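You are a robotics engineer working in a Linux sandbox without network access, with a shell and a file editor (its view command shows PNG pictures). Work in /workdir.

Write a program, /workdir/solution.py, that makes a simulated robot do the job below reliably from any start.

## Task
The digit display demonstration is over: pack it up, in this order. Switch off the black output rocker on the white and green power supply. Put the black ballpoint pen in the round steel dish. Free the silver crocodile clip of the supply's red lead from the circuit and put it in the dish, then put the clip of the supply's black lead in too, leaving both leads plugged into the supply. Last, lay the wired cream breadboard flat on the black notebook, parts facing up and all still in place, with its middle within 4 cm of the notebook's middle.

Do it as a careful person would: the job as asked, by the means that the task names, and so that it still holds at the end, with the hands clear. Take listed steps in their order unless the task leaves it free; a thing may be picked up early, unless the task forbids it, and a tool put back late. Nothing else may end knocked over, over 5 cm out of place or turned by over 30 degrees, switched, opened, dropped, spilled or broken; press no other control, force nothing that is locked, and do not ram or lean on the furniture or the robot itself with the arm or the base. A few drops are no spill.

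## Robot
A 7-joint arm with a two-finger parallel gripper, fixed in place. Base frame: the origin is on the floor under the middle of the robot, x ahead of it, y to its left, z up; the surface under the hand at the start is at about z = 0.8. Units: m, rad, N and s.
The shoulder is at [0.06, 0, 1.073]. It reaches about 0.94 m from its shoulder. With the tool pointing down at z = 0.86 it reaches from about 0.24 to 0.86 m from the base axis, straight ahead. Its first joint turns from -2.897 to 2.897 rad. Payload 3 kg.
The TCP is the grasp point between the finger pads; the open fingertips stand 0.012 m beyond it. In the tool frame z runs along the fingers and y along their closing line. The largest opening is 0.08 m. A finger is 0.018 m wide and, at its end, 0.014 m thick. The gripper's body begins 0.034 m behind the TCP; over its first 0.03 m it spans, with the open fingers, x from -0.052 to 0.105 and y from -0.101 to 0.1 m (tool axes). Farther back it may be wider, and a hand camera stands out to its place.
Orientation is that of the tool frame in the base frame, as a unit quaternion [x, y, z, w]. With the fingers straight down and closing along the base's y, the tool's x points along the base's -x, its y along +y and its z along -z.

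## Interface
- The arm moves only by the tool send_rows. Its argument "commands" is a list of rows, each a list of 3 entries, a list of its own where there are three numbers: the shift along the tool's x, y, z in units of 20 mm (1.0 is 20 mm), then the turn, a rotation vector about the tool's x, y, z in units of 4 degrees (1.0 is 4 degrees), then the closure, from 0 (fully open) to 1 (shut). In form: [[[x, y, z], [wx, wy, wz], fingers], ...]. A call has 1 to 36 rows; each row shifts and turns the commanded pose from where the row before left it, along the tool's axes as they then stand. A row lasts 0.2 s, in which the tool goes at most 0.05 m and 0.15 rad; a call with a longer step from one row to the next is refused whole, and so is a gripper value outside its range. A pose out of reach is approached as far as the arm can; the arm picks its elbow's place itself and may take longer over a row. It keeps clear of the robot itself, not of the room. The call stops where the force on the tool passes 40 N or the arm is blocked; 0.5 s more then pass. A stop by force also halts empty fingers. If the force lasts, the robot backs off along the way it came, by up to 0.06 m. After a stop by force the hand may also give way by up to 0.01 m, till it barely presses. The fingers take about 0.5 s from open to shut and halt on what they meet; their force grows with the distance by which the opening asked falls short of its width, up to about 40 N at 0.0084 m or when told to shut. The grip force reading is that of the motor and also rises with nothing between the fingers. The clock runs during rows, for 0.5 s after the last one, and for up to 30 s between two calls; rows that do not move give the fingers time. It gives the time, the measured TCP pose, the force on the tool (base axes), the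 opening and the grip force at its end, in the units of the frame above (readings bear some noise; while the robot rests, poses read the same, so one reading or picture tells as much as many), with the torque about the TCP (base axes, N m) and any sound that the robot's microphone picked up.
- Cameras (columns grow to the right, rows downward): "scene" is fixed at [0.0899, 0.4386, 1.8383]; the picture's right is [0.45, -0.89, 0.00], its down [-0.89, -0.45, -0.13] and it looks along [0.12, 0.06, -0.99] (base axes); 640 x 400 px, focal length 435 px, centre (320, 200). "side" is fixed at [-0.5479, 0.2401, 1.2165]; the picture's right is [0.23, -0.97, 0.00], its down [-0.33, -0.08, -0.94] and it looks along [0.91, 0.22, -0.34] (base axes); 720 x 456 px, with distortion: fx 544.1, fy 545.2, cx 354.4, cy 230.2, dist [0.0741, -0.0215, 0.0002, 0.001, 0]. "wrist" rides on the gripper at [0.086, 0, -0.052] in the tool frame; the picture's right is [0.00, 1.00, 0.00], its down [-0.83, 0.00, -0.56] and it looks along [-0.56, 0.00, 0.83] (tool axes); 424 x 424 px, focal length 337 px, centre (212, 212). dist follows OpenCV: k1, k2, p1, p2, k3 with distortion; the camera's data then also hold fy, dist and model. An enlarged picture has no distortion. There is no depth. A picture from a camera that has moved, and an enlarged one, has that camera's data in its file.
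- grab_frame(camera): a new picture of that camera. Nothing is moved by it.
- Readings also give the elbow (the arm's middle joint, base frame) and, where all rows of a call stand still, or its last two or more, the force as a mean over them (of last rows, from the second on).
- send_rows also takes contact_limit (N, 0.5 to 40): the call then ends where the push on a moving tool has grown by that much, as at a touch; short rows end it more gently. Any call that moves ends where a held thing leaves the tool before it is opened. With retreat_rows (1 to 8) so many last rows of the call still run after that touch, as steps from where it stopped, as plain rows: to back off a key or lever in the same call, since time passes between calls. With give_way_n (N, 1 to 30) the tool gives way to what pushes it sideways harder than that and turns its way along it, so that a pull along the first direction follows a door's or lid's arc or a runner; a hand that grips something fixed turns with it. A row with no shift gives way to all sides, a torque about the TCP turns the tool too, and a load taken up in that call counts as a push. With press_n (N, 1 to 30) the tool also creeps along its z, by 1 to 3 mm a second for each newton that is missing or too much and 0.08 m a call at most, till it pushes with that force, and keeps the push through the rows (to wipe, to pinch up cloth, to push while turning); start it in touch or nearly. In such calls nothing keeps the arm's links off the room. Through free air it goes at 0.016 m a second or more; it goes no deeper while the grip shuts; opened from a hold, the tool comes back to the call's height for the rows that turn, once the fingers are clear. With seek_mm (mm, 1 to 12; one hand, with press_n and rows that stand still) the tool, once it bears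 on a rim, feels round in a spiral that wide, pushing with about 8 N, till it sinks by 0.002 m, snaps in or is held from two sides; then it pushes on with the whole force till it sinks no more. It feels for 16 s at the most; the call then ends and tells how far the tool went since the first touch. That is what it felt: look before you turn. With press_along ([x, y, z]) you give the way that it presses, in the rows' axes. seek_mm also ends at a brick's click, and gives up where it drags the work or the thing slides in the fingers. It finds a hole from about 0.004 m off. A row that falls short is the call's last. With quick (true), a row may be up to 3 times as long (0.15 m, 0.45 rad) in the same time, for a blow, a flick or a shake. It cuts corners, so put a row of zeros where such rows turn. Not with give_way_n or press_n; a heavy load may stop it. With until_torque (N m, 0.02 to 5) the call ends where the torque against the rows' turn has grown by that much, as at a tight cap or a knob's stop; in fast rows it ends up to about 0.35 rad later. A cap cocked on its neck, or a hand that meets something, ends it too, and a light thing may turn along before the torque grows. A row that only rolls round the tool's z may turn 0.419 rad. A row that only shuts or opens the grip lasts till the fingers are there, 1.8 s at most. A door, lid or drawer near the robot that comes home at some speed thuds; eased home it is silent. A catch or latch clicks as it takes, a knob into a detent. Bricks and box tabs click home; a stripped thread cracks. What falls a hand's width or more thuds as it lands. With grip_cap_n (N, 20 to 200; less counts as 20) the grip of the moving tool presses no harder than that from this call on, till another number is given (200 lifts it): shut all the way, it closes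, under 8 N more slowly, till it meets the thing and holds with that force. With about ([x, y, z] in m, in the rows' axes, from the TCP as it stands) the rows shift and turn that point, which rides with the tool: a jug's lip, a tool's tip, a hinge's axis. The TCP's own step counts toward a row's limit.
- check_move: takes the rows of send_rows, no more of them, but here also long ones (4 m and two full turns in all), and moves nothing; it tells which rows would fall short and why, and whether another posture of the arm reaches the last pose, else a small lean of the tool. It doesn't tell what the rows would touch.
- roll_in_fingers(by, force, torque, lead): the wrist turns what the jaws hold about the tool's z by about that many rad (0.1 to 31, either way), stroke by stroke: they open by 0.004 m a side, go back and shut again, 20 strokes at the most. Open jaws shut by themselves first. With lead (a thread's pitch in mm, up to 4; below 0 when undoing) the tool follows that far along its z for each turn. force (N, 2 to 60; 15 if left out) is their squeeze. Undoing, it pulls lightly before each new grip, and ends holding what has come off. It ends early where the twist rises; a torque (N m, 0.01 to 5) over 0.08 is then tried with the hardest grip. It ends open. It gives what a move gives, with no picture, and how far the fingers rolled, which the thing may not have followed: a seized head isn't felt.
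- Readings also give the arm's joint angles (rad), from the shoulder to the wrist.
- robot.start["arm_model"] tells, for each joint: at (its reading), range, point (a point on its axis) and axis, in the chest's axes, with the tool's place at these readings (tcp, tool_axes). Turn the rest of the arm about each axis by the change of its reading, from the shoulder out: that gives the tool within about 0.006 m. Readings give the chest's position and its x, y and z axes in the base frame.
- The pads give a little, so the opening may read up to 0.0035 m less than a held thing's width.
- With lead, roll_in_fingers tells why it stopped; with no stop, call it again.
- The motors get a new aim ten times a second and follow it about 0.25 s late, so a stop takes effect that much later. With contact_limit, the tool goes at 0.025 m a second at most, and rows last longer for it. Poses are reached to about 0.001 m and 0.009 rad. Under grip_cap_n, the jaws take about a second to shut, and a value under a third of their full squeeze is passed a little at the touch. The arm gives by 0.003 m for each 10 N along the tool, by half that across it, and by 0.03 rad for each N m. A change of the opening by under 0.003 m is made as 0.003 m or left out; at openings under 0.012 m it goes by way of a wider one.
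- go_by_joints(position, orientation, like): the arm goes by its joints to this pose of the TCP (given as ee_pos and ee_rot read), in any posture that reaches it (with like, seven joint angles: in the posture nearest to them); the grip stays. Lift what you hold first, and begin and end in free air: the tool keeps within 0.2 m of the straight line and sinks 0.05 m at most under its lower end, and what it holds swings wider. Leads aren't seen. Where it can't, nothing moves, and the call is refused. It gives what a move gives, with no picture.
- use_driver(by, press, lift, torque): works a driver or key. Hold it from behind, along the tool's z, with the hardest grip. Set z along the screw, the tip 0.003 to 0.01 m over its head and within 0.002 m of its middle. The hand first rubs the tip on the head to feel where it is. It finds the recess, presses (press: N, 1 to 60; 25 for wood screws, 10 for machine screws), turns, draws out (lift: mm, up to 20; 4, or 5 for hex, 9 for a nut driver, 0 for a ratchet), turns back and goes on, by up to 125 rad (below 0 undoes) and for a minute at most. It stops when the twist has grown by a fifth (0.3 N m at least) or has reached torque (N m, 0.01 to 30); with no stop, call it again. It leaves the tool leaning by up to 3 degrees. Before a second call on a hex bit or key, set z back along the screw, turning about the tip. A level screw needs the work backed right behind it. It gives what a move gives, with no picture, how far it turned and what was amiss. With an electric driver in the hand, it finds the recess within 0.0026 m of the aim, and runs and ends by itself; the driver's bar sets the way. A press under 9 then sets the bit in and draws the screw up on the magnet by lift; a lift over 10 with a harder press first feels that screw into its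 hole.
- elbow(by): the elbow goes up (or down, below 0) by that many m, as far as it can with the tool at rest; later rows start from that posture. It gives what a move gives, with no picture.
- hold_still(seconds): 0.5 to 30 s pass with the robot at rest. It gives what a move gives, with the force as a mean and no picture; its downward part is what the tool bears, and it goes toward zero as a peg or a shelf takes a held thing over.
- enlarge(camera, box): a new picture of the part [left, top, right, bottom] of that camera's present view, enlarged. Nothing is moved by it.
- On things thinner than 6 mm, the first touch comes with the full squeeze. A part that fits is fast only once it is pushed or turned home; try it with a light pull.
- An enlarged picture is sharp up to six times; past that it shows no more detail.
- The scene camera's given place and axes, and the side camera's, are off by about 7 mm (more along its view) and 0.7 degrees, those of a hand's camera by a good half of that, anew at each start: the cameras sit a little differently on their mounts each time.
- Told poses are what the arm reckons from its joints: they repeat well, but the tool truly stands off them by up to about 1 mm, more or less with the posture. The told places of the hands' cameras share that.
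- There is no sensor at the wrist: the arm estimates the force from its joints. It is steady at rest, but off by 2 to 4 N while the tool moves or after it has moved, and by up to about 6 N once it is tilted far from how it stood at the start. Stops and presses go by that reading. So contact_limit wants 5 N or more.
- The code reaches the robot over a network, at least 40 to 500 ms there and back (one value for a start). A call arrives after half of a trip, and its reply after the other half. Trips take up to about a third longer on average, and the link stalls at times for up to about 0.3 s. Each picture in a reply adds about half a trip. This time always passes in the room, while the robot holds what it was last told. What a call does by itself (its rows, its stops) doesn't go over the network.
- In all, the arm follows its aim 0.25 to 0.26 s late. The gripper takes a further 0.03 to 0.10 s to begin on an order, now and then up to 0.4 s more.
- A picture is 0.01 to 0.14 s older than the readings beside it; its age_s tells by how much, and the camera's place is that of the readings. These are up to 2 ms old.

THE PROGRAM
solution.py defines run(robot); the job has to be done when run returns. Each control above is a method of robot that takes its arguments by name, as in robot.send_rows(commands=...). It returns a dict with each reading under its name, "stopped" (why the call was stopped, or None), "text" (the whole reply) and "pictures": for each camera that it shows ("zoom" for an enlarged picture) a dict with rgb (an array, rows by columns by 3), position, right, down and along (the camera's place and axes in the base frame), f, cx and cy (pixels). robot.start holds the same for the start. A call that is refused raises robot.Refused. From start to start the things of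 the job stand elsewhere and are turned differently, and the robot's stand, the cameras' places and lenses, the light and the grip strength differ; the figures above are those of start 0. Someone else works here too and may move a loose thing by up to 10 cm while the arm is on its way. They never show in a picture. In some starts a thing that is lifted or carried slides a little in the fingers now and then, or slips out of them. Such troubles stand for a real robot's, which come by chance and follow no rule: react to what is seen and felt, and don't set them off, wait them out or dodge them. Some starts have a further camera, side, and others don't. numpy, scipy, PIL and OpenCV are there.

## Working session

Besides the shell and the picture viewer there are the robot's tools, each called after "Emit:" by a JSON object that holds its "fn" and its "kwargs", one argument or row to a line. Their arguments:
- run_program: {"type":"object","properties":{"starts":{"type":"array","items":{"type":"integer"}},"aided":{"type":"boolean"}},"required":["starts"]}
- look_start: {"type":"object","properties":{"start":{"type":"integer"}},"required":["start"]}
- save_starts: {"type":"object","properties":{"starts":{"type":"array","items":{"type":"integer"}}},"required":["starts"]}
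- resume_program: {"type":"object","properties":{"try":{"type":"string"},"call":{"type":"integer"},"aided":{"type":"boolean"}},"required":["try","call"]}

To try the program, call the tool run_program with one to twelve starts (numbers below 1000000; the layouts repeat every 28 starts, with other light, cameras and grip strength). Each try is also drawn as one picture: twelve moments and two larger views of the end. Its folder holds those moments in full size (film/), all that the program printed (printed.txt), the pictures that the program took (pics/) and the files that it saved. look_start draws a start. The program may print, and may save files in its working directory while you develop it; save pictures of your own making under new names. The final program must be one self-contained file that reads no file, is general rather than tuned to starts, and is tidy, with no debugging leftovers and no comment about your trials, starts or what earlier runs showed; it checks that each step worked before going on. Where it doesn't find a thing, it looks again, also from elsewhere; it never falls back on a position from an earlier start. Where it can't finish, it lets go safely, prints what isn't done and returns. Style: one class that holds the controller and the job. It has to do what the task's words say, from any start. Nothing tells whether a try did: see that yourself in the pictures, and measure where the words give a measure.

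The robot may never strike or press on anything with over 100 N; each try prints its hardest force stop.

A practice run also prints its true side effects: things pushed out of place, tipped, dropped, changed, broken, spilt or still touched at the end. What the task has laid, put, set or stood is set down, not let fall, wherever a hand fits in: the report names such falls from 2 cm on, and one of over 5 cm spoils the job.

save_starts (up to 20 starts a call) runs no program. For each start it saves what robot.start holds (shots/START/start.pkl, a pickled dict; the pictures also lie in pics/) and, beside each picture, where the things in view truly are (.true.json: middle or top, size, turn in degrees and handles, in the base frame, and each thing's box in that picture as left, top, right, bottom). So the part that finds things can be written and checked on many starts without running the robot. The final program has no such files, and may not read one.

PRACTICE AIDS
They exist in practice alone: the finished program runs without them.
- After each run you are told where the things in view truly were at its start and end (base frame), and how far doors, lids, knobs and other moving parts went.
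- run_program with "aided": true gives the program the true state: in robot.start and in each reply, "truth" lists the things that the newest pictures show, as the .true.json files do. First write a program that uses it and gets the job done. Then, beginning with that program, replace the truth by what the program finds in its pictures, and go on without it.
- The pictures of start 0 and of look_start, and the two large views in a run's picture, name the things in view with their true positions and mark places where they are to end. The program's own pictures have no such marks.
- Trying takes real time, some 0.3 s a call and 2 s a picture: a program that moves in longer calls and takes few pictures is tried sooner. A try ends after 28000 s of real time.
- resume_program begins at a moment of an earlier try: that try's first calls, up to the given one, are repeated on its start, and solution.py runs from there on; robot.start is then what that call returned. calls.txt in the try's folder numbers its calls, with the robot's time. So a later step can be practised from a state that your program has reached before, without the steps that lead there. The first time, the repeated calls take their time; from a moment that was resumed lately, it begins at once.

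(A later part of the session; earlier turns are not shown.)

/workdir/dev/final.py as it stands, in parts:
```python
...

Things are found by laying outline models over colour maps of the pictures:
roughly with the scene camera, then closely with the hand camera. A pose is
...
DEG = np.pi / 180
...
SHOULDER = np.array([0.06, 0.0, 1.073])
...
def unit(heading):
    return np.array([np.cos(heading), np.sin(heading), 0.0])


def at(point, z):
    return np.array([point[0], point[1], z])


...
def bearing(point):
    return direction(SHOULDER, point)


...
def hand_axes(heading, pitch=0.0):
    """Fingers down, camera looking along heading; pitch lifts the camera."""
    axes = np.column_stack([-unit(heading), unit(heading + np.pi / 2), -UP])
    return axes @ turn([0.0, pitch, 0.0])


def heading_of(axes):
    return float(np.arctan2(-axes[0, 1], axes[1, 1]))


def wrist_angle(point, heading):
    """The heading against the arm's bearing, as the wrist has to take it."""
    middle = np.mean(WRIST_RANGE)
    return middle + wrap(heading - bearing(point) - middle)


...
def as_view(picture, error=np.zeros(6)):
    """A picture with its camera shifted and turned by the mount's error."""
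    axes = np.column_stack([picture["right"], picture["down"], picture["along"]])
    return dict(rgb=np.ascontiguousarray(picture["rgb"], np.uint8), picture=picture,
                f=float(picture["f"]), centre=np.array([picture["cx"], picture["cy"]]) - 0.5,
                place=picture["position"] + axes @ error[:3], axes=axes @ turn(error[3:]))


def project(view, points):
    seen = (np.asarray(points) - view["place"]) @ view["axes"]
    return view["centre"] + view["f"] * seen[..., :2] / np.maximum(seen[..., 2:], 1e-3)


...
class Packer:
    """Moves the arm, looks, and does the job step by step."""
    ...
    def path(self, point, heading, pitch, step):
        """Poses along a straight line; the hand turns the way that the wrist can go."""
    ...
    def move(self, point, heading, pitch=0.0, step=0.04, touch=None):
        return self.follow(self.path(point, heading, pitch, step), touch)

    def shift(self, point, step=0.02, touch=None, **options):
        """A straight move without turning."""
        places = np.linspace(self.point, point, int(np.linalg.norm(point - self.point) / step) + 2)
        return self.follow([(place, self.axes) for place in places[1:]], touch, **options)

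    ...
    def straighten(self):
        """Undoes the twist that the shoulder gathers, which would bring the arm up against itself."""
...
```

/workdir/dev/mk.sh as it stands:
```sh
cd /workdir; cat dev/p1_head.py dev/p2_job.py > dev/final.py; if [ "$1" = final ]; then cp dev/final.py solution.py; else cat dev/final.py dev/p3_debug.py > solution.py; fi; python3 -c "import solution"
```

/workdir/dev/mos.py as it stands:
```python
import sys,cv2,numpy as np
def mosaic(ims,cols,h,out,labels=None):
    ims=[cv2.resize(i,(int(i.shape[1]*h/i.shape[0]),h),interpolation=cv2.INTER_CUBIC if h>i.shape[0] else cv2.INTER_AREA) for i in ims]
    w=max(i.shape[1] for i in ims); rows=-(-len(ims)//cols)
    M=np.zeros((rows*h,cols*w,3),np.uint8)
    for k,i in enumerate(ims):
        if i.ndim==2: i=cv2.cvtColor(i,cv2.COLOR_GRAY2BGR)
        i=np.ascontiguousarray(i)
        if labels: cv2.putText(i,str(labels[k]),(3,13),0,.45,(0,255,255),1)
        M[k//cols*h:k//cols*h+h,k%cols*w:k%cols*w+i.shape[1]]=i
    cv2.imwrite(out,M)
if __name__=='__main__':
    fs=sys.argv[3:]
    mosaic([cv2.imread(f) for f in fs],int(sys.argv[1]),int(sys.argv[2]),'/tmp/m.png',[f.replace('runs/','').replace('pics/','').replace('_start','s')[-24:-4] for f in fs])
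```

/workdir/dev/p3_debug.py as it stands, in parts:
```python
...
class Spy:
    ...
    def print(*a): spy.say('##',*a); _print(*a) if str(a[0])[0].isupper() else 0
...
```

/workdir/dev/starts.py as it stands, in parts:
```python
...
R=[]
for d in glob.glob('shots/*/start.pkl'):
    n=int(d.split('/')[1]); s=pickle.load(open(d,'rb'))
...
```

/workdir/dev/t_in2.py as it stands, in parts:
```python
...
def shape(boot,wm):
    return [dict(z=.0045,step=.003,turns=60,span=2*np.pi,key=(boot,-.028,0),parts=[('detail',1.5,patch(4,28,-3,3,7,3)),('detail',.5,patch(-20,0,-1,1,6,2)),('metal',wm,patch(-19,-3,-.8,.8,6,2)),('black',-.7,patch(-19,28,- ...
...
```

```bash
cd /workdir && cp dev/final.py solution.py && cat >> solution.py <<'E'

def run(robot):
    p=Packer(robot)
    def show(t): print(t,np.round(p.point,3),round(heading_of(p.axes)/DEG),p.state['joint angles'],p.state['elbow'],[l for l in p.state['text'].split('\n') if 'reach' in l or 'stop' in l])
    show('stuck')
    j=np.array(p.state['joint angles']); j[[0,2,4]]=bearing(p.point),0,0
    try:
        p.state=robot.go_by_joints(position=p.state['ee_pos'],orientation=p.state['ee_rot'],like=j.tolist()); show('in place')
    except robot.Refused as e: print('refused',e)
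    try:
        p.state=robot.elbow(by=0.2); show('elbow')
    except robot.Refused as e: print('refused',e)
    for b in (bearing(p.point),70*DEG):
        q=at(SHOULDER+0.42*unit(b),1.08)
        try:
            p.state=robot.go_by_joints(position=q.tolist(),orientation=Rotation.from_matrix(hand_axes(b)).as_quat().tolist(),like=[b,-0.3,0,2.4,0,1.1,0]); show('ready')
        except robot.Refused as e: print('refused',e)
E
```

```text
(no output)
```

Emit:
{"fn": "resume_program", "kwargs": {
  "try": "033_start1023",
  "call": 3
}}

```text
start 1023: the program ran to its end; ended at 6 s after 4 calls; force stops 0; side effects: none; picture: runs/035_start1023/film.png
truly, at the start (base frame, m): supply output switch middle [0.09, 0.894, 0.87], turned to 10.0 degrees (shut -10.0, open 10.0); ballpoint pen middle [0.384, 0.708, 0.811], turned -77.0 degrees; steel parts dish middle [0.037, 0.485, 0.821], turned 145.0 degrees; red lead alligator clip middle [0.327, 0.688, 0.803], turned -14.0 degrees; black lead alligator clip middle [0.13, 0.798, 0.804], turned -73.0 degrees; wired breadboard middle [0.385, 0.798, 0.804], turned 0.0 degrees; notebook middle [0.392, 0.443, 0.806], turned -160.0 degrees
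truly, at the end (base frame, m): supply output switch middle [0.09, 0.894, 0.87], turned to 10.0 degrees (shut -10.0, open 10.0); ballpoint pen middle [0.384, 0.708, 0.811], turned -77.0 degrees; steel parts dish middle [0.037, 0.485, 0.821], turned 145.0 degrees; red lead alligator clip middle [0.327, 0.688, 0.803], turned -14.0 degrees; black lead alligator clip middle [0.13, 0.798, 0.804], turned -73.0 degrees; wired breadboard middle [0.385, 0.798, 0.804], turned 0.0 degrees; notebook middle [0.392, 0.443, 0.806], turned -160.0 degrees
truly, parts that move: supply output switch turns from -10 (shut) to 10 (open) degrees: 10 at the start, 10 to 10 on the way, 10 at the end
stuck [-0.056  0.401  1.096] 11 [0.065, -1.695, 0.949, 2.297, 1.227, 2.11, 0.658] [-0.263, 0.0461, 1.0811] ["out of reach, approached as far as the arm can: row 1 (row 1: the arm would meet the robot's body; short by 0.019 m and 0.035 rad)"]
refused it found no way there; nothing moved
elbow [-0.057  0.401  1.096] 11 [0.065, -1.696, 0.948, 2.299, 1.227, 2.108, 0.66] [-0.263, 0.0461, 1.0811] ['out of reach, approached as far as the arm can: row 1']
refused it found no way there; nothing moved
refused it found no way there; nothing moved
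```

```bash
cd /workdir && cp solution.py dev/e5.py && sh dev/mk.sh final
```

```text
(no output)
```

```bash
cd /workdir && cp dev/final.py solution.py && cat >> solution.py <<'E'

def run(robot):
    p=Packer(robot)
    def show(t): print(t,np.round(p.point,3),round(heading_of(p.axes)/DEG),p.state['joint angles'],p.state['elbow'],[l for l in p.state['text'].split('\n') if 'reach' in l or 'stop' in l])
    def joints(t,q,axes):
        try:
            p.state=robot.go_by_joints(position=list(map(float,q)),orientation=Rotation.from_matrix(axes).as_quat().tolist(),like=[bearing(q),-0.3,0,2.4,0,1.1,-wrist_angle(q,heading_of(axes))]); show(t); return True
        except robot.Refused as e: print(t,'refused',e)
    show('begin')
    if p.state['t']>1:
        for k in range(6):
            p.shift(p.point+0.03*unit(bearing(p.point))); show('outward')
            if joints('in place',p.point,p.axes): break
    else:
        joints('in place',p.point,p.axes)
    q=at(SHOULDER+0.42*unit(70*DEG),1.08)
    p.move(q,70*DEG); show('rows')
E
```

```text
(no output)
```

Emit:
{"fn": "resume_program", "kwargs": {
  "try": "033_start1023",
  "call": 3
}}

```text
start 1023: the program ran to its end; ended at 12 s after 13 calls; force stops 0; side effects: none; picture: runs/036_start1023/film.png
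truly, at the start (base frame, m): supply output switch middle [0.09, 0.894, 0.87], turned to 10.0 degrees (shut -10.0, open 10.0); ballpoint pen middle [0.384, 0.708, 0.811], turned -77.0 degrees; steel parts dish middle [0.037, 0.485, 0.821], turned 145.0 degrees; red lead alligator clip middle [0.327, 0.688, 0.803], turned -14.0 degrees; black lead alligator clip middle [0.13, 0.798, 0.804], turned -73.0 degrees; wired breadboard middle [0.385, 0.798, 0.804], turned 0.0 degrees; notebook middle [0.392, 0.443, 0.806], turned -160.0 degrees
truly, at the end (base frame, m): supply output switch middle [0.09, 0.894, 0.87], turned to 10.0 degrees (shut -10.0, open 10.0); ballpoint pen middle [0.384, 0.708, 0.811], turned -77.0 degrees; steel parts dish middle [0.037, 0.485, 0.821], turned 145.0 degrees; red lead alligator clip middle [0.327, 0.688, 0.803], turned -14.0 degrees; black lead alligator clip middle [0.13, 0.798, 0.804], turned -73.0 degrees; wired breadboard middle [0.385, 0.798, 0.804], turned 0.0 degrees; notebook middle [0.392, 0.443, 0.806], turned -160.0 degrees; red supply lead middle [0.112, 0.711, 0.814]; black supply lead middle [0.087, 0.794, 0.815]; pliers middle [-0.262, 0.73, 0.808], turned 80.0 degrees; red supply lead plug middle [0.003, 0.884, 0.874], turned 0.0 degrees; black lead clip jaw middle [0.152, 0.799, 0.804], turned to -2.2 degrees (shut 0.0, open 21.0); black supply lead plug middle [0.037, 0.884, 0.874], turned 0.0 degrees
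truly, parts that move: supply output switch turns from -10 (shut) to 10 (open) degrees: 10 at the start, 10 to 10 on the way, 10 at the end; supply mains switch turns from -10 (shut) to 10 (open) degrees: 10 at the start, 10 to 10 on the way, 10 at the end; black lead clip jaw turns from 0 (shut) to 21 (open) degrees: -2.2 at the start, -2.2 to -2.2 on the way, -2.2 at the end
begin [-0.056  0.401  1.096] 11 [0.065, -1.695, 0.949, 2.297, 1.227, 2.11, 0.658] [-0.263, 0.0461, 1.0811] ["out of reach, approached as far as the arm can: row 1 (row 1: the arm would meet the robot's body; short by 0.019 m and 0.035 rad)"]
outward [-0.065  0.43   1.097] 11 [0.089, -1.552, 1.025, 2.222, 1.203, 1.984, 0.733] [-0.2599, 0.0421, 1.1222] []
in place refused it found no way there; nothing moved
outward [-0.073  0.459  1.096] 11 [0.084, -1.435, 1.089, 2.142, 1.182, 1.888, 0.794] [-0.2532, 0.0471, 1.1531] []
in place refused it found no way there; nothing moved
outward [-0.081  0.488  1.096] 11 [0.028, -1.403, 1.129, 2.051, 1.204, 1.871, 0.831] [-0.248, 0.0659, 1.1599] []
in place refused it found no way there; nothing moved
outward [-0.089  0.516  1.096] 11 [-0.044, -1.388, 1.159, 1.951, 1.234, 1.871, 0.862] [-0.2409, 0.0889, 1.163] []
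in place refused it found no way there; nothing moved
outward [-0.098  0.545  1.096] 11 [-0.108, -1.356, 1.199, 1.847, 1.251, 1.857, 0.906] [-0.232, 0.109, 1.169] []
in place refused it found no way there; nothing moved
outward [-0.098  0.546  1.096] 11 [-0.11, -1.356, 1.199, 1.847, 1.253, 1.855, 0.906] [-0.2321, 0.1099, 1.169] ["out of reach, approached as far as the arm can: row 1 (row 1: the arm would meet the robot's body; short by 0.014 m and 0.0 rad)"]
in place refused it found no way there; nothing moved
rows [-0.002  0.497  1.091] 30 [-0.127, -1.436, 1.119, 2.08, 1.223, 1.89, 0.326] [-0.2361, 0.1131, 1.1509] ["out of reach, approached as far as the arm can: row 3 (row 3: the arm would meet the robot's body; short by 0.005 m and 0.017 rad)"]
```

Emit:
{"fn": "resume_program", "kwargs": {
  "try": "033_start1023",
  "call": 1
}}

```text
start 1023: the program ran to its end; ended at 3 s after 2 calls; force stops 0; side effects: none; picture: runs/037_start1023/film.png
truly, at the start (base frame, m): supply output switch middle [0.09, 0.894, 0.87], turned to 10.0 degrees (shut -10.0, open 10.0); ballpoint pen middle [0.384, 0.708, 0.811], turned -77.0 degrees; steel parts dish middle [0.037, 0.485, 0.821], turned 145.0 degrees; red lead alligator clip middle [0.327, 0.688, 0.803], turned -14.0 degrees; black lead alligator clip middle [0.13, 0.798, 0.804], turned -73.0 degrees; wired breadboard middle [0.385, 0.798, 0.804], turned 0.0 degrees; notebook middle [0.392, 0.443, 0.806], turned -160.0 degrees
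truly, at the end (base frame, m): supply output switch middle [0.09, 0.894, 0.87], turned to 10.0 degrees (shut -10.0, open 10.0); ballpoint pen middle [0.384, 0.708, 0.811], turned -77.0 degrees; steel parts dish middle [0.037, 0.485, 0.821], turned 145.0 degrees; red lead alligator clip middle [0.327, 0.688, 0.803], turned -14.0 degrees; black lead alligator clip middle [0.13, 0.798, 0.804], turned -73.0 degrees; wired breadboard middle [0.385, 0.798, 0.804], turned 0.0 degrees; notebook middle [0.392, 0.443, 0.806], turned -160.0 degrees
truly, parts that move: supply output switch turns from -10 (shut) to 10 (open) degrees: 10 at the start, 10 to 10 on the way, 10 at the end
begin [-0.146  0.346  1.124] 0 [1.073, -0.775, 0.831, 2.386, 0.555, 1.374, 1.618] [-0.0798, -0.13, 1.338] []
in place refused it found no way there; nothing moved
rows [-0.05   0.359  1.112] 19 [0.445, -1.302, 0.948, 2.419, 0.92, 1.749, 0.693] [-0.232, -0.0649, 1.2029] ["out of reach, approached as far as the arm can: row 3 (row 3: the arm would meet the robot's body; short by 0.01 m and 0.035 rad)"]
```

```bash
cd /workdir && cp solution.py dev/e5.py && sh dev/mk.sh final
```

```text
(no output)
```

```bash
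cd /workdir && ls runs/033_start1023/film runs/036_start1023/film; cat runs/032_start1023/pics/000_scene.json | cut -c1-400; echo; cat runs/032_start1023/pics/000_side.json | cut -c1-300; python3 dev/mos.py 2 420 runs/032_start1023/pics/000_side.png runs/032_start1023/pics/000_wrist.png runs/032_start1023/pics/000_scene.png $(ls runs/036_start1023/film/* | tail -1)
```

```text
runs/033_start1023/film:
00_0s.png
01_0s.png
02_0s.png
03_5s.png
04_5s.png
05_11s.png
06_11s.png
07_14s.png
08_14s.png
09_16s.png
10_16s.png
11_16s.png

runs/036_start1023/film:
00_0s.png
01_0s.png
02_5s.png
03_5s.png
04_5s.png
05_5s.png
06_11s.png
07_11s.png
08_11s.png
09_11s.png
10_12s.png
11_12s.png
{"position": [0.0317, 0.5037, 1.9027], "right": [0.34, -0.9404, 0.0], "down": [-0.9262, -0.3348, -0.1732], "along": [0.1629, 0.0589, -0.9849], "f": 522.2, "cx": 320.0, "cy": 200.0, "age_s": 0.032}

{"position": [0.7419, -0.1596, 1.1548], "right": [0.7916, 0.6111, 0.0], "down": [0.1495, -0.1937, -0.9696], "along": [-0.5925, 0.7675, -0.2446], "f": 603.8, "cx": 354.4, "cy": 230.2, "fy": 605.0, "dist": [0.0741, -0.0215, 0.0002, 0.001, 0], "model": "radial", "age_s": 0.037}
```

View /tmp/m.png

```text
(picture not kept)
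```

```bash
cd /workdir && cp dev/final.py solution.py && cat >> solution.py <<'E'

def run(robot):
    p=Packer(robot)
    def show(t): print(t,np.round(p.point,3),round(heading_of(p.axes)/DEG),np.round(p.state['joint angles'],1),np.round(p.state['elbow'],2),'SHORT' if 'out of reach' in p.state['text'] else '')
    home=p.point
    def over():
        p.shift(at(p.point,1.25),0.03); show('up')
        q=at(SHOULDER+0.42*unit(80*DEG),1.25)
        p.move(q,heading_of(p.axes)); show('swing')
        p.straighten(); show('straight')
        p.move(at(q,1.08),80*DEG); show('down')
    over()
    p.move(at(p.point,1.25),0); p.move(at(home,1.25),0); p.move(home,0); show('back')
    p.move(at(home,1.0),0); show('lower')
    p.move(np.array([0.3,0.6,0.96]),1.0); show('hooked?')
    over()
E
```

```text
(no output)
```

Emit:
{"fn": "resume_program", "kwargs": {
  "try": "033_start1023",
  "call": 1
}}

```text
start 1023: the program ran to its end; ended at 15 s after 13 calls; force stops 0; side effects: none; picture: runs/038_start1023/film.png
truly, at the start (base frame, m): supply output switch middle [0.09, 0.894, 0.87], turned to 10.0 degrees (shut -10.0, open 10.0); ballpoint pen middle [0.384, 0.708, 0.811], turned -77.0 degrees; steel parts dish middle [0.037, 0.485, 0.821], turned 145.0 degrees; red lead alligator clip middle [0.327, 0.688, 0.803], turned -14.0 degrees; black lead alligator clip middle [0.13, 0.798, 0.804], turned -73.0 degrees; wired breadboard middle [0.385, 0.798, 0.804], turned 0.0 degrees; notebook middle [0.392, 0.443, 0.806], turned -160.0 degrees
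truly, at the end (base frame, m): supply output switch middle [0.09, 0.894, 0.87], turned to 10.0 degrees (shut -10.0, open 10.0); ballpoint pen middle [0.384, 0.708, 0.811], turned -77.0 degrees; steel parts dish middle [0.037, 0.485, 0.821], turned 145.0 degrees; red lead alligator clip middle [0.327, 0.688, 0.803], turned -14.0 degrees; black lead alligator clip middle [0.13, 0.798, 0.804], turned -73.0 degrees; wired breadboard middle [0.385, 0.798, 0.804], turned 0.0 degrees; notebook middle [0.392, 0.443, 0.806], turned -160.0 degrees
truly, parts that move: supply output switch turns from -10 (shut) to 10 (open) degrees: 10 at the start, 10 to 10 on the way, 10 at the end
up [-0.145  0.345  1.233] 0 [ 0.4 -1.3  0.8  2.   0.9  2.   1.2] [-0.22 -0.06  1.22] SHORT
swing [-0.079  0.362  1.237] 0 [ 0.4 -1.2  0.8  2.1  0.8  2.   1.1] [-0.22 -0.04  1.24] SHORT
straight [-0.079  0.362  1.237] 0 [ 0.4 -1.2  0.8  2.1  0.8  2.   1.1] [-0.22 -0.04  1.24] SHORT
down [-0.079  0.362  1.237] 0 [ 0.4 -1.2  0.8  2.1  0.8  2.   1.1] [-0.22 -0.04  1.24] SHORT
back [-0.145  0.346  1.124] 0 [ 0.5 -1.4  1.   2.3  1.   1.9  1.2] [-0.24 -0.09  1.17] 
lower [-0.146  0.346  1.   ] 0 [ 0.6 -1.4  1.2  2.5  1.2  1.7  1.2] [-0.24 -0.12  1.15] 
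hooked? [-0.067  0.39   0.993] 10 [ 0.4 -1.3  1.3  2.5  1.2  1.6  0.8] [-0.25 -0.05  1.17] SHORT
up [-0.068  0.39   1.121] 10 [ 0.2 -1.5  1.   2.3  1.1  2.   0.8] [-0.26  0.01  1.14] SHORT
swing [-0.068  0.39   1.121] 10 [ 0.2 -1.5  1.   2.3  1.1  2.   0.8] [-0.26  0.01  1.14] SHORT
straight [-0.068  0.39   1.121] 10 [ 0.2 -1.5  1.   2.3  1.1  2.   0.8] [-0.26  0.01  1.14] SHORT
down [-0.068  0.391  1.121] 10 [ 0.2 -1.5  1.   2.3  1.1  2.   0.8] [-0.26  0.01  1.14] SHORT
```

Emit:
{"fn": "resume_program", "kwargs": {
  "try": "033_start1023",
  "call": 3
}}

```text
start 1023: the program ran to its end; ended at 17 s after 13 calls; force stops 0; side effects: none; picture: runs/039_start1023/film.png
truly, at the start (base frame, m): supply output switch middle [0.09, 0.894, 0.87], turned to 10.0 degrees (shut -10.0, open 10.0); ballpoint pen middle [0.384, 0.708, 0.811], turned -77.0 degrees; steel parts dish middle [0.037, 0.485, 0.821], turned 145.0 degrees; red lead alligator clip middle [0.327, 0.688, 0.803], turned -14.0 degrees; black lead alligator clip middle [0.13, 0.798, 0.804], turned -73.0 degrees; wired breadboard middle [0.385, 0.798, 0.804], turned 0.0 degrees; notebook middle [0.392, 0.443, 0.806], turned -160.0 degrees
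truly, at the end (base frame, m): supply output switch middle [0.09, 0.894, 0.87], turned to 10.0 degrees (shut -10.0, open 10.0); ballpoint pen middle [0.384, 0.708, 0.811], turned -77.0 degrees; steel parts dish middle [0.037, 0.485, 0.821], turned 145.0 degrees; red lead alligator clip middle [0.327, 0.688, 0.803], turned -14.0 degrees; black lead alligator clip middle [0.13, 0.798, 0.804], turned -73.0 degrees; wired breadboard middle [0.385, 0.798, 0.804], turned 0.0 degrees; notebook middle [0.392, 0.443, 0.806], turned -160.0 degrees
truly, parts that move: supply output switch turns from -10 (shut) to 10 (open) degrees: 10 at the start, 10 to 10 on the way, 10 at the end
up [-0.056  0.401  1.221] 11 [-0.1 -1.5  0.7  2.   1.1  2.3  0.6] [-0.24  0.09  1.15] SHORT
swing [-0.056  0.401  1.221] 11 [-0.1 -1.5  0.7  2.   1.1  2.3  0.6] [-0.24  0.09  1.15] SHORT
straight [-0.056  0.401  1.221] 11 [-0.1 -1.5  0.7  2.   1.1  2.3  0.6] [-0.24  0.09  1.15] SHORT
down [-0.056  0.401  1.221] 11 [-0.1 -1.5  0.7  2.   1.1  2.3  0.6] [-0.24  0.09  1.15] SHORT
back [-0.056  0.401  1.096] 0 [ 0.1 -1.7  0.9  2.3  1.2  2.1  0.8] [-0.26  0.05  1.08] 
lower [-0.057  0.401  1.08 ] 0 [ 0.1 -1.7  1.   2.3  1.2  2.1  0.9] [-0.26  0.04  1.07] SHORT
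hooked? [-0.057  0.401  1.08 ] 0 [ 0.1 -1.7  1.   2.3  1.2  2.1  0.9] [-0.26  0.04  1.07] SHORT
up [-0.056  0.401  1.22 ] 0 [-0.1 -1.5  0.7  2.   1.1  2.3  0.8] [-0.24  0.09  1.15] SHORT
swing [-0.056  0.401  1.22 ] 0 [-0.1 -1.5  0.7  2.   1.1  2.3  0.8] [-0.24  0.09  1.15] SHORT
straight [-0.056  0.401  1.22 ] 0 [-0.1 -1.5  0.7  2.   1.1  2.3  0.8] [-0.24  0.09  1.15] SHORT
down [-0.056  0.401  1.22 ] 0 [-0.1 -1.5  0.7  2.   1.1  2.3  0.8] [-0.24  0.09  1.15] SHORT
```

```bash
cd /workdir && cp solution.py dev/e5.py && sh dev/mk.sh final
```

```text
(no output)
```

```bash
cd /workdir && cp dev/final.py solution.py && cat >> solution.py <<'E'

def run(robot):
    p=Packer(robot)
    def show(t): print(t,np.round(p.point,3),round(heading_of(p.axes)/DEG),np.round(p.state['joint angles'],2),np.round(p.state['elbow'],2),[l for l in p.state['text'].split('\n') if 'reach' in l or 'stop' in l])
    for d in ([.049,0,0],[0.035,0.035,0],[0.035,-0.035,0]):
        r=robot.check_move(commands=[[(np.array(d)@p.axes/.02).tolist(),[0,0,0],0]]+[[(np.array([.049,0,0])@p.axes/.02).tolist(),[0,0,0],0]]*5); print(d,r['text'][:300])
    q=at(SHOULDER+0.42*unit(80*DEG),1.12)
    try:
        p.state=robot.elbow(by=0.1); show('elbow')
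    except robot.Refused as e: print('refused',e)
    try:
        p.state=robot.go_by_joints(position=q.tolist(),orientation=p.state['ee_rot'],like=[1.4,-0.3,0,2.4,0,1.1,1.4]); show('ready')
    except robot.Refused as e: print('refused',e)
    p.state=robot.send_rows(commands=[[(np.array([.049,0,0])@p.axes/.02).tolist(),[0,0,0],0]]*1); show('row')
    p.move(q,80*DEG); show('rows')
E
```

```text
(no output)
```

Emit:
{"fn": "resume_program", "kwargs": {
  "try": "033_start1023",
  "call": 1
}}

```text
start 1023: the program ran to its end; ended at 5 s after 7 calls; force stops 0; side effects: none; picture: runs/040_start1023/film.png
truly, at the start (base frame, m): supply output switch middle [0.09, 0.894, 0.87], turned to 10.0 degrees (shut -10.0, open 10.0); ballpoint pen middle [0.384, 0.708, 0.811], turned -77.0 degrees; steel parts dish middle [0.037, 0.485, 0.821], turned 145.0 degrees; red lead alligator clip middle [0.327, 0.688, 0.803], turned -14.0 degrees; black lead alligator clip middle [0.13, 0.798, 0.804], turned -73.0 degrees; wired breadboard middle [0.385, 0.798, 0.804], turned 0.0 degrees; notebook middle [0.392, 0.443, 0.806], turned -160.0 degrees
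truly, at the end (base frame, m): supply output switch middle [0.09, 0.894, 0.87], turned to 10.0 degrees (shut -10.0, open 10.0); ballpoint pen middle [0.384, 0.708, 0.811], turned -77.0 degrees; steel parts dish middle [0.037, 0.485, 0.821], turned 145.0 degrees; red lead alligator clip middle [0.327, 0.688, 0.803], turned -14.0 degrees; black lead alligator clip middle [0.13, 0.798, 0.804], turned -73.0 degrees; wired breadboard middle [0.385, 0.798, 0.804], turned 0.0 degrees; notebook middle [0.392, 0.443, 0.806], turned -160.0 degrees
truly, parts that move: supply output switch turns from -10 (shut) to 10 (open) degrees: 10 at the start, 10 to 10 on the way, 10 at the end
[0.049, 0, 0] would fall short: row 3, 4, 5, 6 (row 3: the arm would meet the robot's body; short by 0.049 m and 0.0 rad; another posture of the arm reaches the last pose)
[0.035, 0.035, 0] would fall short: row 2, 3, 4, 5, 6 (row 2: the arm would meet the robot's body; short by 0.012 m and 0.0 rad; another posture of the arm reaches the last pose)
[0.035, -0.035, 0] would fall short: row 1, 4, 5, 6 (row 1: the arm would meet the robot's body; short by 0.04 m and 0.0 rad; another posture of the arm reaches the last pose)
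elbow [-0.145  0.346  1.124] 0 [ 1.11 -0.75  0.81  2.39  0.53  1.36  1.64] [-0.07 -0.13  1.34] ['out of reach, approached as far as the arm can: row 1']
refused it found no way there; nothing moved
row [-0.097  0.346  1.124] 0 [ 0.83 -0.99  0.87  2.42  0.7   1.51  1.35] [-0.15 -0.13  1.29] []
rows [-0.054  0.358  1.123] 14 [ 0.48 -1.26  0.93  2.4   0.88  1.73  0.81] [-0.22 -0.07  1.22] ["out of reach, approached as far as the arm can: row 3 (row 3: the arm would meet the robot's body; short by 0.022 m and 0.122 rad)"]
```

```bash
cd /workdir && cp solution.py dev/e5.py && sh dev/mk.sh final
```

```text
(no output)
```

```bash
cd /workdir && python3 - <<'E'
import glob,pickle,sys,numpy as np,cv2
sys.path.insert(0,'dev')
from final import *
R=[]
for d in glob.glob('shots/*/start.pkl'):
    s=pickle.load(open(d,'rb'))
    for c in ('side','scene'):
        if c not in s['pictures']: continue
        v=as_view(s['pictures'][c]); h,w=v['rgb'].shape[:2]
        zs=[z for z in np.arange(.75,1.7,.05) if (np.array([-.16,.174,z])-v['place'])@v['axes'][:,2]>.1 and 20<project(v,[-.16,.174,z])[0]<w-20 and 0<project(v,[-.16,.174,z])[1]<h]
        if zs: R.append((max(zs),d,c,v))
R.sort(key=lambda r:-r[0]); T=[]
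print([(round(r[0],2),r[1][6:-10],r[2]) for r in R[:10]])
for z,d,c,v in R[:4]:
    im=v['rgb'][...,::-1].copy()
    for z in np.arange(.8,1.7,.1):
        u=project(v,[-.16,.174,z]).astype(int); cv2.circle(im,tuple(map(int,u)),2,(0,255,255),-1); cv2.putText(im,'%.1f'%z,(int(u[0])+4,int(u[1])),0,.4,(0,255,255))
    T.append(cv2.resize(im,(560,354)))
cv2.imwrite('/tmp/m.png',np.vstack([np.hstack(T[:2]),np.hstack(T[2:4])]))
E
```

```text
[(np.float64(1.4), '600021', 'side'), (np.float64(1.35), '23', 'scene'), (np.float64(1.35), '26', 'side'), (np.float64(1.35), '500001', 'side'), (np.float64(1.3), '35', 'side'), (np.float64(1.3), '500001', 'scene'), (np.float64(1.3), '11', 'side'), (np.float64(1.3), '7', 'side'), (np.float64(1.3), '47', 'side'), (np.float64(1.3), '600161', 'scene')]
```

View /tmp/m.png

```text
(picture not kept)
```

```bash
cd /workdir && cmp solution.py dev/final.py; python3 - <<'E'
import glob,pickle,sys,numpy as np,cv2
sys.path.insert(0,'dev')
from final import *
T=[]
for n in (600021,35,47):
    s=pickle.load(open(f'shots/{n}/start.pkl','rb')); v=as_view(s['pictures']['side'])
    print(n,v['place'],s['ee_pos'],s['elbow'],s['joint angles'])
    im=cv2.resize(v['rgb'][...,::-1],None,fx=2,fy=2)
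    M=s['arm_model']; J=M['joints'] if isinstance(M,dict) and 'joints' in M else M
    if n==600021: print(M)
    try:
        for j in J:
            u=project(v,np.array(j['point'])+s['chest position'])*2; cv2.circle(im,tuple(map(int,u)),4,(0,0,255),-1)
    except Exception as e: print(e)
    for z in np.arange(.8,1.7,.1):
        u=project(v,[-.16,.174,z])*2; cv2.circle(im,tuple(map(int,u)),2,(0,255,255),-1)
    u=int(np.clip(u[0],220,im.shape[1]-220)); T.append(im[:600,u-220:u+220])
cv2.imwrite('/tmp/m.png',np.hstack(T))
E
```

```text
600021 [ 1.3362 -0.1774  1.303 ] [-0.1249, 0.4868, 1.114] [-0.0029, 0.029, 1.392] [0.92, -0.197, 0.956, 2.082, 0.175, 1.18, 1.799]
{'at': [0.92049, -0.19775, 0.95609, 2.08235, 0.17506, 1.17932, 1.79961], 'range': [[-2.86234, 2.86234], [-1.72788, 1.72788], [-2.86234, 2.86234], [0.10472, 3.03687], [-2.86234, 2.86234], [-0.57596, 3.12414], [-3.64774, 2.07694]], 'point': [[0.06, 0.0, 0.0], [0.06, 0.0, 0.0], [0.0224, -0.0494, 0.3098], [-0.003, 0.0285, 0.3192], [-0.1046, 0.4011, 0.2479], [-0.1046, 0.4011, 0.2479], [-0.1247, 0.4869, 0.141]], 'axis': [[0.0, 0.0, 1.0], [-0.7959, 0.6055, 0.0], [-0.119, -0.1564, 0.9805], [-0.944, -0.2883, -0.1605], [-0.2101, 0.9003, -0.3812], [-0.9739, -0.2271, 0.0005], [-0.0006, 0.0003, -1.0]], 'slides': [False, False, False, False, False, False, False], 'tcp': [-0.1247, 0.4869, 0.041], 'tool_axes': [[-1.0, -0.0002, 0.0006], [-0.0002, 1.0, 0.0003], [-0.0006, 0.0003, -1.0]]}
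string indices must be integers, not 'str'
35 [1.2359 0.1661 1.2214] [-0.1208, 0.4939, 1.162] [0.0118, 0.0329, 1.3941] [1.1, -0.162, 0.77, 1.963, 0.117, 1.297, 1.833]
string indices must be integers, not 'str'
47 [1.5059 0.2882 1.3059] [-0.0441, 0.3888, 1.1173] [0.0021, -0.0849, 1.3831] [1.326, -0.534, 0.442, 2.428, 0.232, 1.213, 1.63]
string indices must be integers, not 'str'
```

View /tmp/m.png

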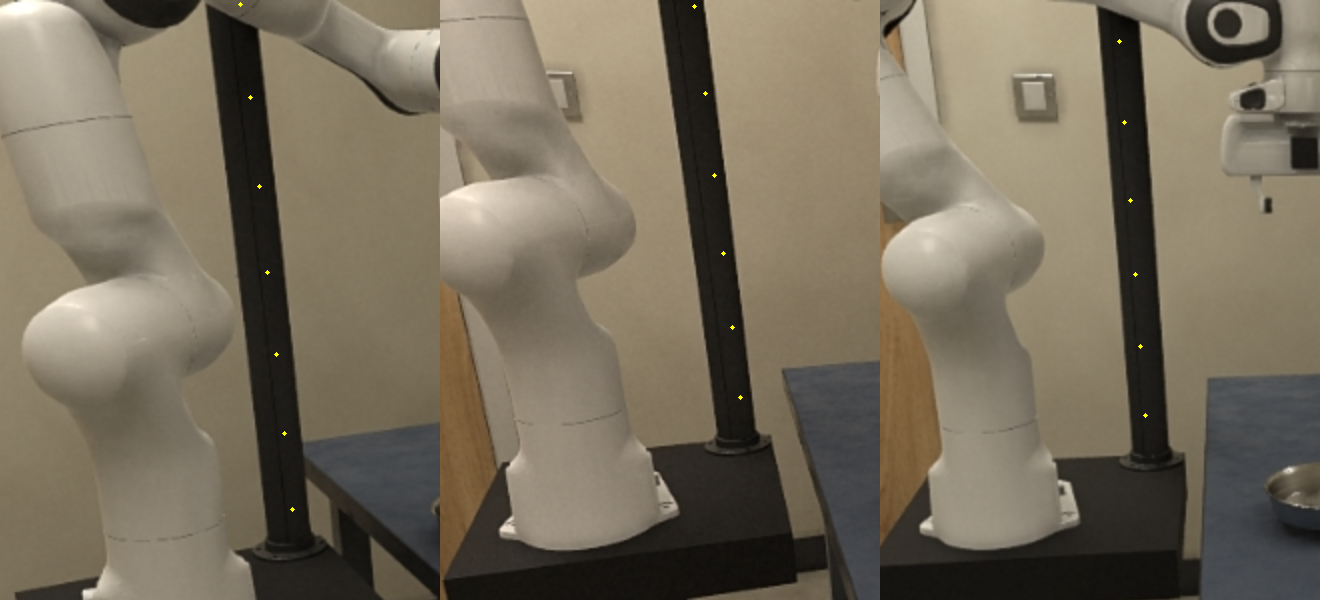

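```bash
cd /workdir
cp dev/final.py solution.py && cat >> solution.py <<'E'

def run(robot):
    p=Packer(robot)
    def show(t): print(t,np.round(p.point,2),round(heading_of(p.axes)/DEG),np.round(p.state['joint angles'],1),np.round(p.state['elbow'],2),[l[50:] for l in p.state['text'].split('\n') if 'reach' in l])
    for way,reach,height,turned in ((125,.46,1.15,-90),(150,.48,1.15,-90),(180,.42,1.15,-60),(180,.3,1.42,-30),(180,.14,1.48,0),(130,.14,1.48,0),(80,.14,1.48,0),(80,.3,1.42,0),(80,.4,1.12,0)):
        p.move(at(SHOULDER+reach*unit(way*DEG-1e-3),height),(way+turned)*DEG); show(way)
        if way==180 and reach>.4: p.straighten(); show('str')
    p.straighten(); show('str')
E
```

```text
(no output)
```

Emit:
{"fn": "resume_program", "kwargs": {
  "try": "033_start1023",
  "call": 3
}}

```text
start 1023: the program ran to its end; ended at 21 s after 11 calls; force stops 0; side effects: none; picture: runs/041_start1023/film.png
truly, at the start (base frame, m): supply output switch middle [0.09, 0.894, 0.87], turned to 10.0 degrees (shut -10.0, open 10.0); ballpoint pen middle [0.384, 0.708, 0.811], turned -77.0 degrees; steel parts dish middle [0.037, 0.485, 0.821], turned 145.0 degrees; red lead alligator clip middle [0.327, 0.688, 0.803], turned -14.0 degrees; black lead alligator clip middle [0.13, 0.798, 0.804], turned -73.0 degrees; wired breadboard middle [0.385, 0.798, 0.804], turned 0.0 degrees; notebook middle [0.392, 0.443, 0.806], turned -160.0 degrees
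truly, at the end (base frame, m): supply output switch middle [0.09, 0.894, 0.87], turned to 10.0 degrees (shut -10.0, open 10.0); ballpoint pen middle [0.384, 0.708, 0.811], turned -77.0 degrees; steel parts dish middle [0.037, 0.485, 0.821], turned 145.0 degrees; red lead alligator clip middle [0.327, 0.688, 0.803], turned -14.0 degrees; black lead alligator clip middle [0.13, 0.798, 0.804], turned -73.0 degrees; wired breadboard middle [0.385, 0.798, 0.804], turned 0.0 degrees; notebook middle [0.392, 0.443, 0.806], turned -160.0 degrees
truly, parts that move: supply output switch turns from -10 (shut) to 10 (open) degrees: 10 at the start, 10 to 10 on the way, 10 at the end
125 [-0.2   0.38  1.15] 35 [ 0.4 -1.4  1.   2.1  1.1  2.   0.7] [-0.25 -0.05  1.17] []
150 [-0.35  0.24  1.15] 60 [ 0.8 -1.4  1.   2.   1.2  2.   0.7] [-0.21 -0.16  1.16] []
180 [-0.36  0.    1.15] 120 [ 1.4 -1.4  0.9  2.2  1.   2.   0.1] [-0.05 -0.29  1.17] []
str [-0.36  0.    1.15] 120 [ 2.4 -0.6  0.7  2.3  0.3  1.3  0.7] [ 0.11 -0.12  1.37] []
180 [-0.24  0.    1.42] 150 [ 2.4 -0.6  0.3  1.7  0.2  2.1  0.2] [ 0.13 -0.1   1.37] []
180 [-0.08 -0.    1.48] -180 [ 2.4 -0.8  0.2  1.5  0.2  2.4 -0.5] [ 0.19 -0.12  1.35] []
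130 [-0.08  0.01  1.48] -161 [ 2.4 -0.8  0.1  1.5  0.1  2.4 -0.8] [ 0.18 -0.12  1.35] ["w 1 (row 1: the arm would meet the robot's body; short by 0.003 m and 0.122 rad)"]
80 [-0.08  0.01  1.48] -161 [ 2.4 -0.8  0.1  1.5  0.1  2.4 -0.8] [ 0.18 -0.12  1.35] ["w 1 (row 1: the arm would meet the robot's body; short by 0.012 m and 0.122 rad)"]
80 [-0.08  0.01  1.48] -161 [ 2.4 -0.8  0.1  1.5  0.1  2.4 -0.8] [ 0.18 -0.12  1.35] ["w 1 (row 1: the arm would meet the robot's body; short by 0.021 m and 0.122 rad)"]
80 [-0.08  0.01  1.48] -161 [ 2.4 -0.8  0.1  1.5  0.1  2.4 -0.8] [ 0.18 -0.12  1.35] ["w 1 (row 1: the arm would meet the robot's body; short by 0.033 m and 0.122 rad)"]
str [-0.08  0.01  1.48] -161 [ 2.4 -0.8  0.1  1.5  0.1  2.4 -0.8] [ 0.18 -0.12  1.35] ["w 1 (row 1: the arm would meet the robot's body; short by 0.033 m and 0.122 rad)"]
```

```bash
cd /workdir && cp solution.py dev/e5.py && sh dev/mk.sh final
```

```text
(no output)
```

```bash
cd /workdir && cp dev/final.py solution.py && cat >> solution.py <<'E'

def run(robot):
    p=Packer(robot)
    def show(t): print(t,np.round(p.point,2),round(heading_of(p.axes)/DEG),np.round(p.state['joint angles'],1),np.round(p.state['elbow'],2),[l[60:] for l in p.state['text'].split('\n') if 'reach' in l])
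    for way,reach,height,turned in ((125,.46,1.15,-90),(150,.48,1.15,-90),(176,.42,1.15,-60),(176,.3,1.42,-30),(176,.06,1.48,0),(130,.06,1.48,0),(80,.06,1.48,0),(80,.3,1.42,0),(80,.4,1.12,0)):
        p.move(at(SHOULDER+reach*unit(way*DEG-1e-3),height),(way+turned)*DEG); show(way)
        if way==176 and reach>.4: p.straighten(); show('str')
        if 'out of reach' in p.state['text']: break
    p.straighten(); show('str')
E
```

```text
(no output)
```

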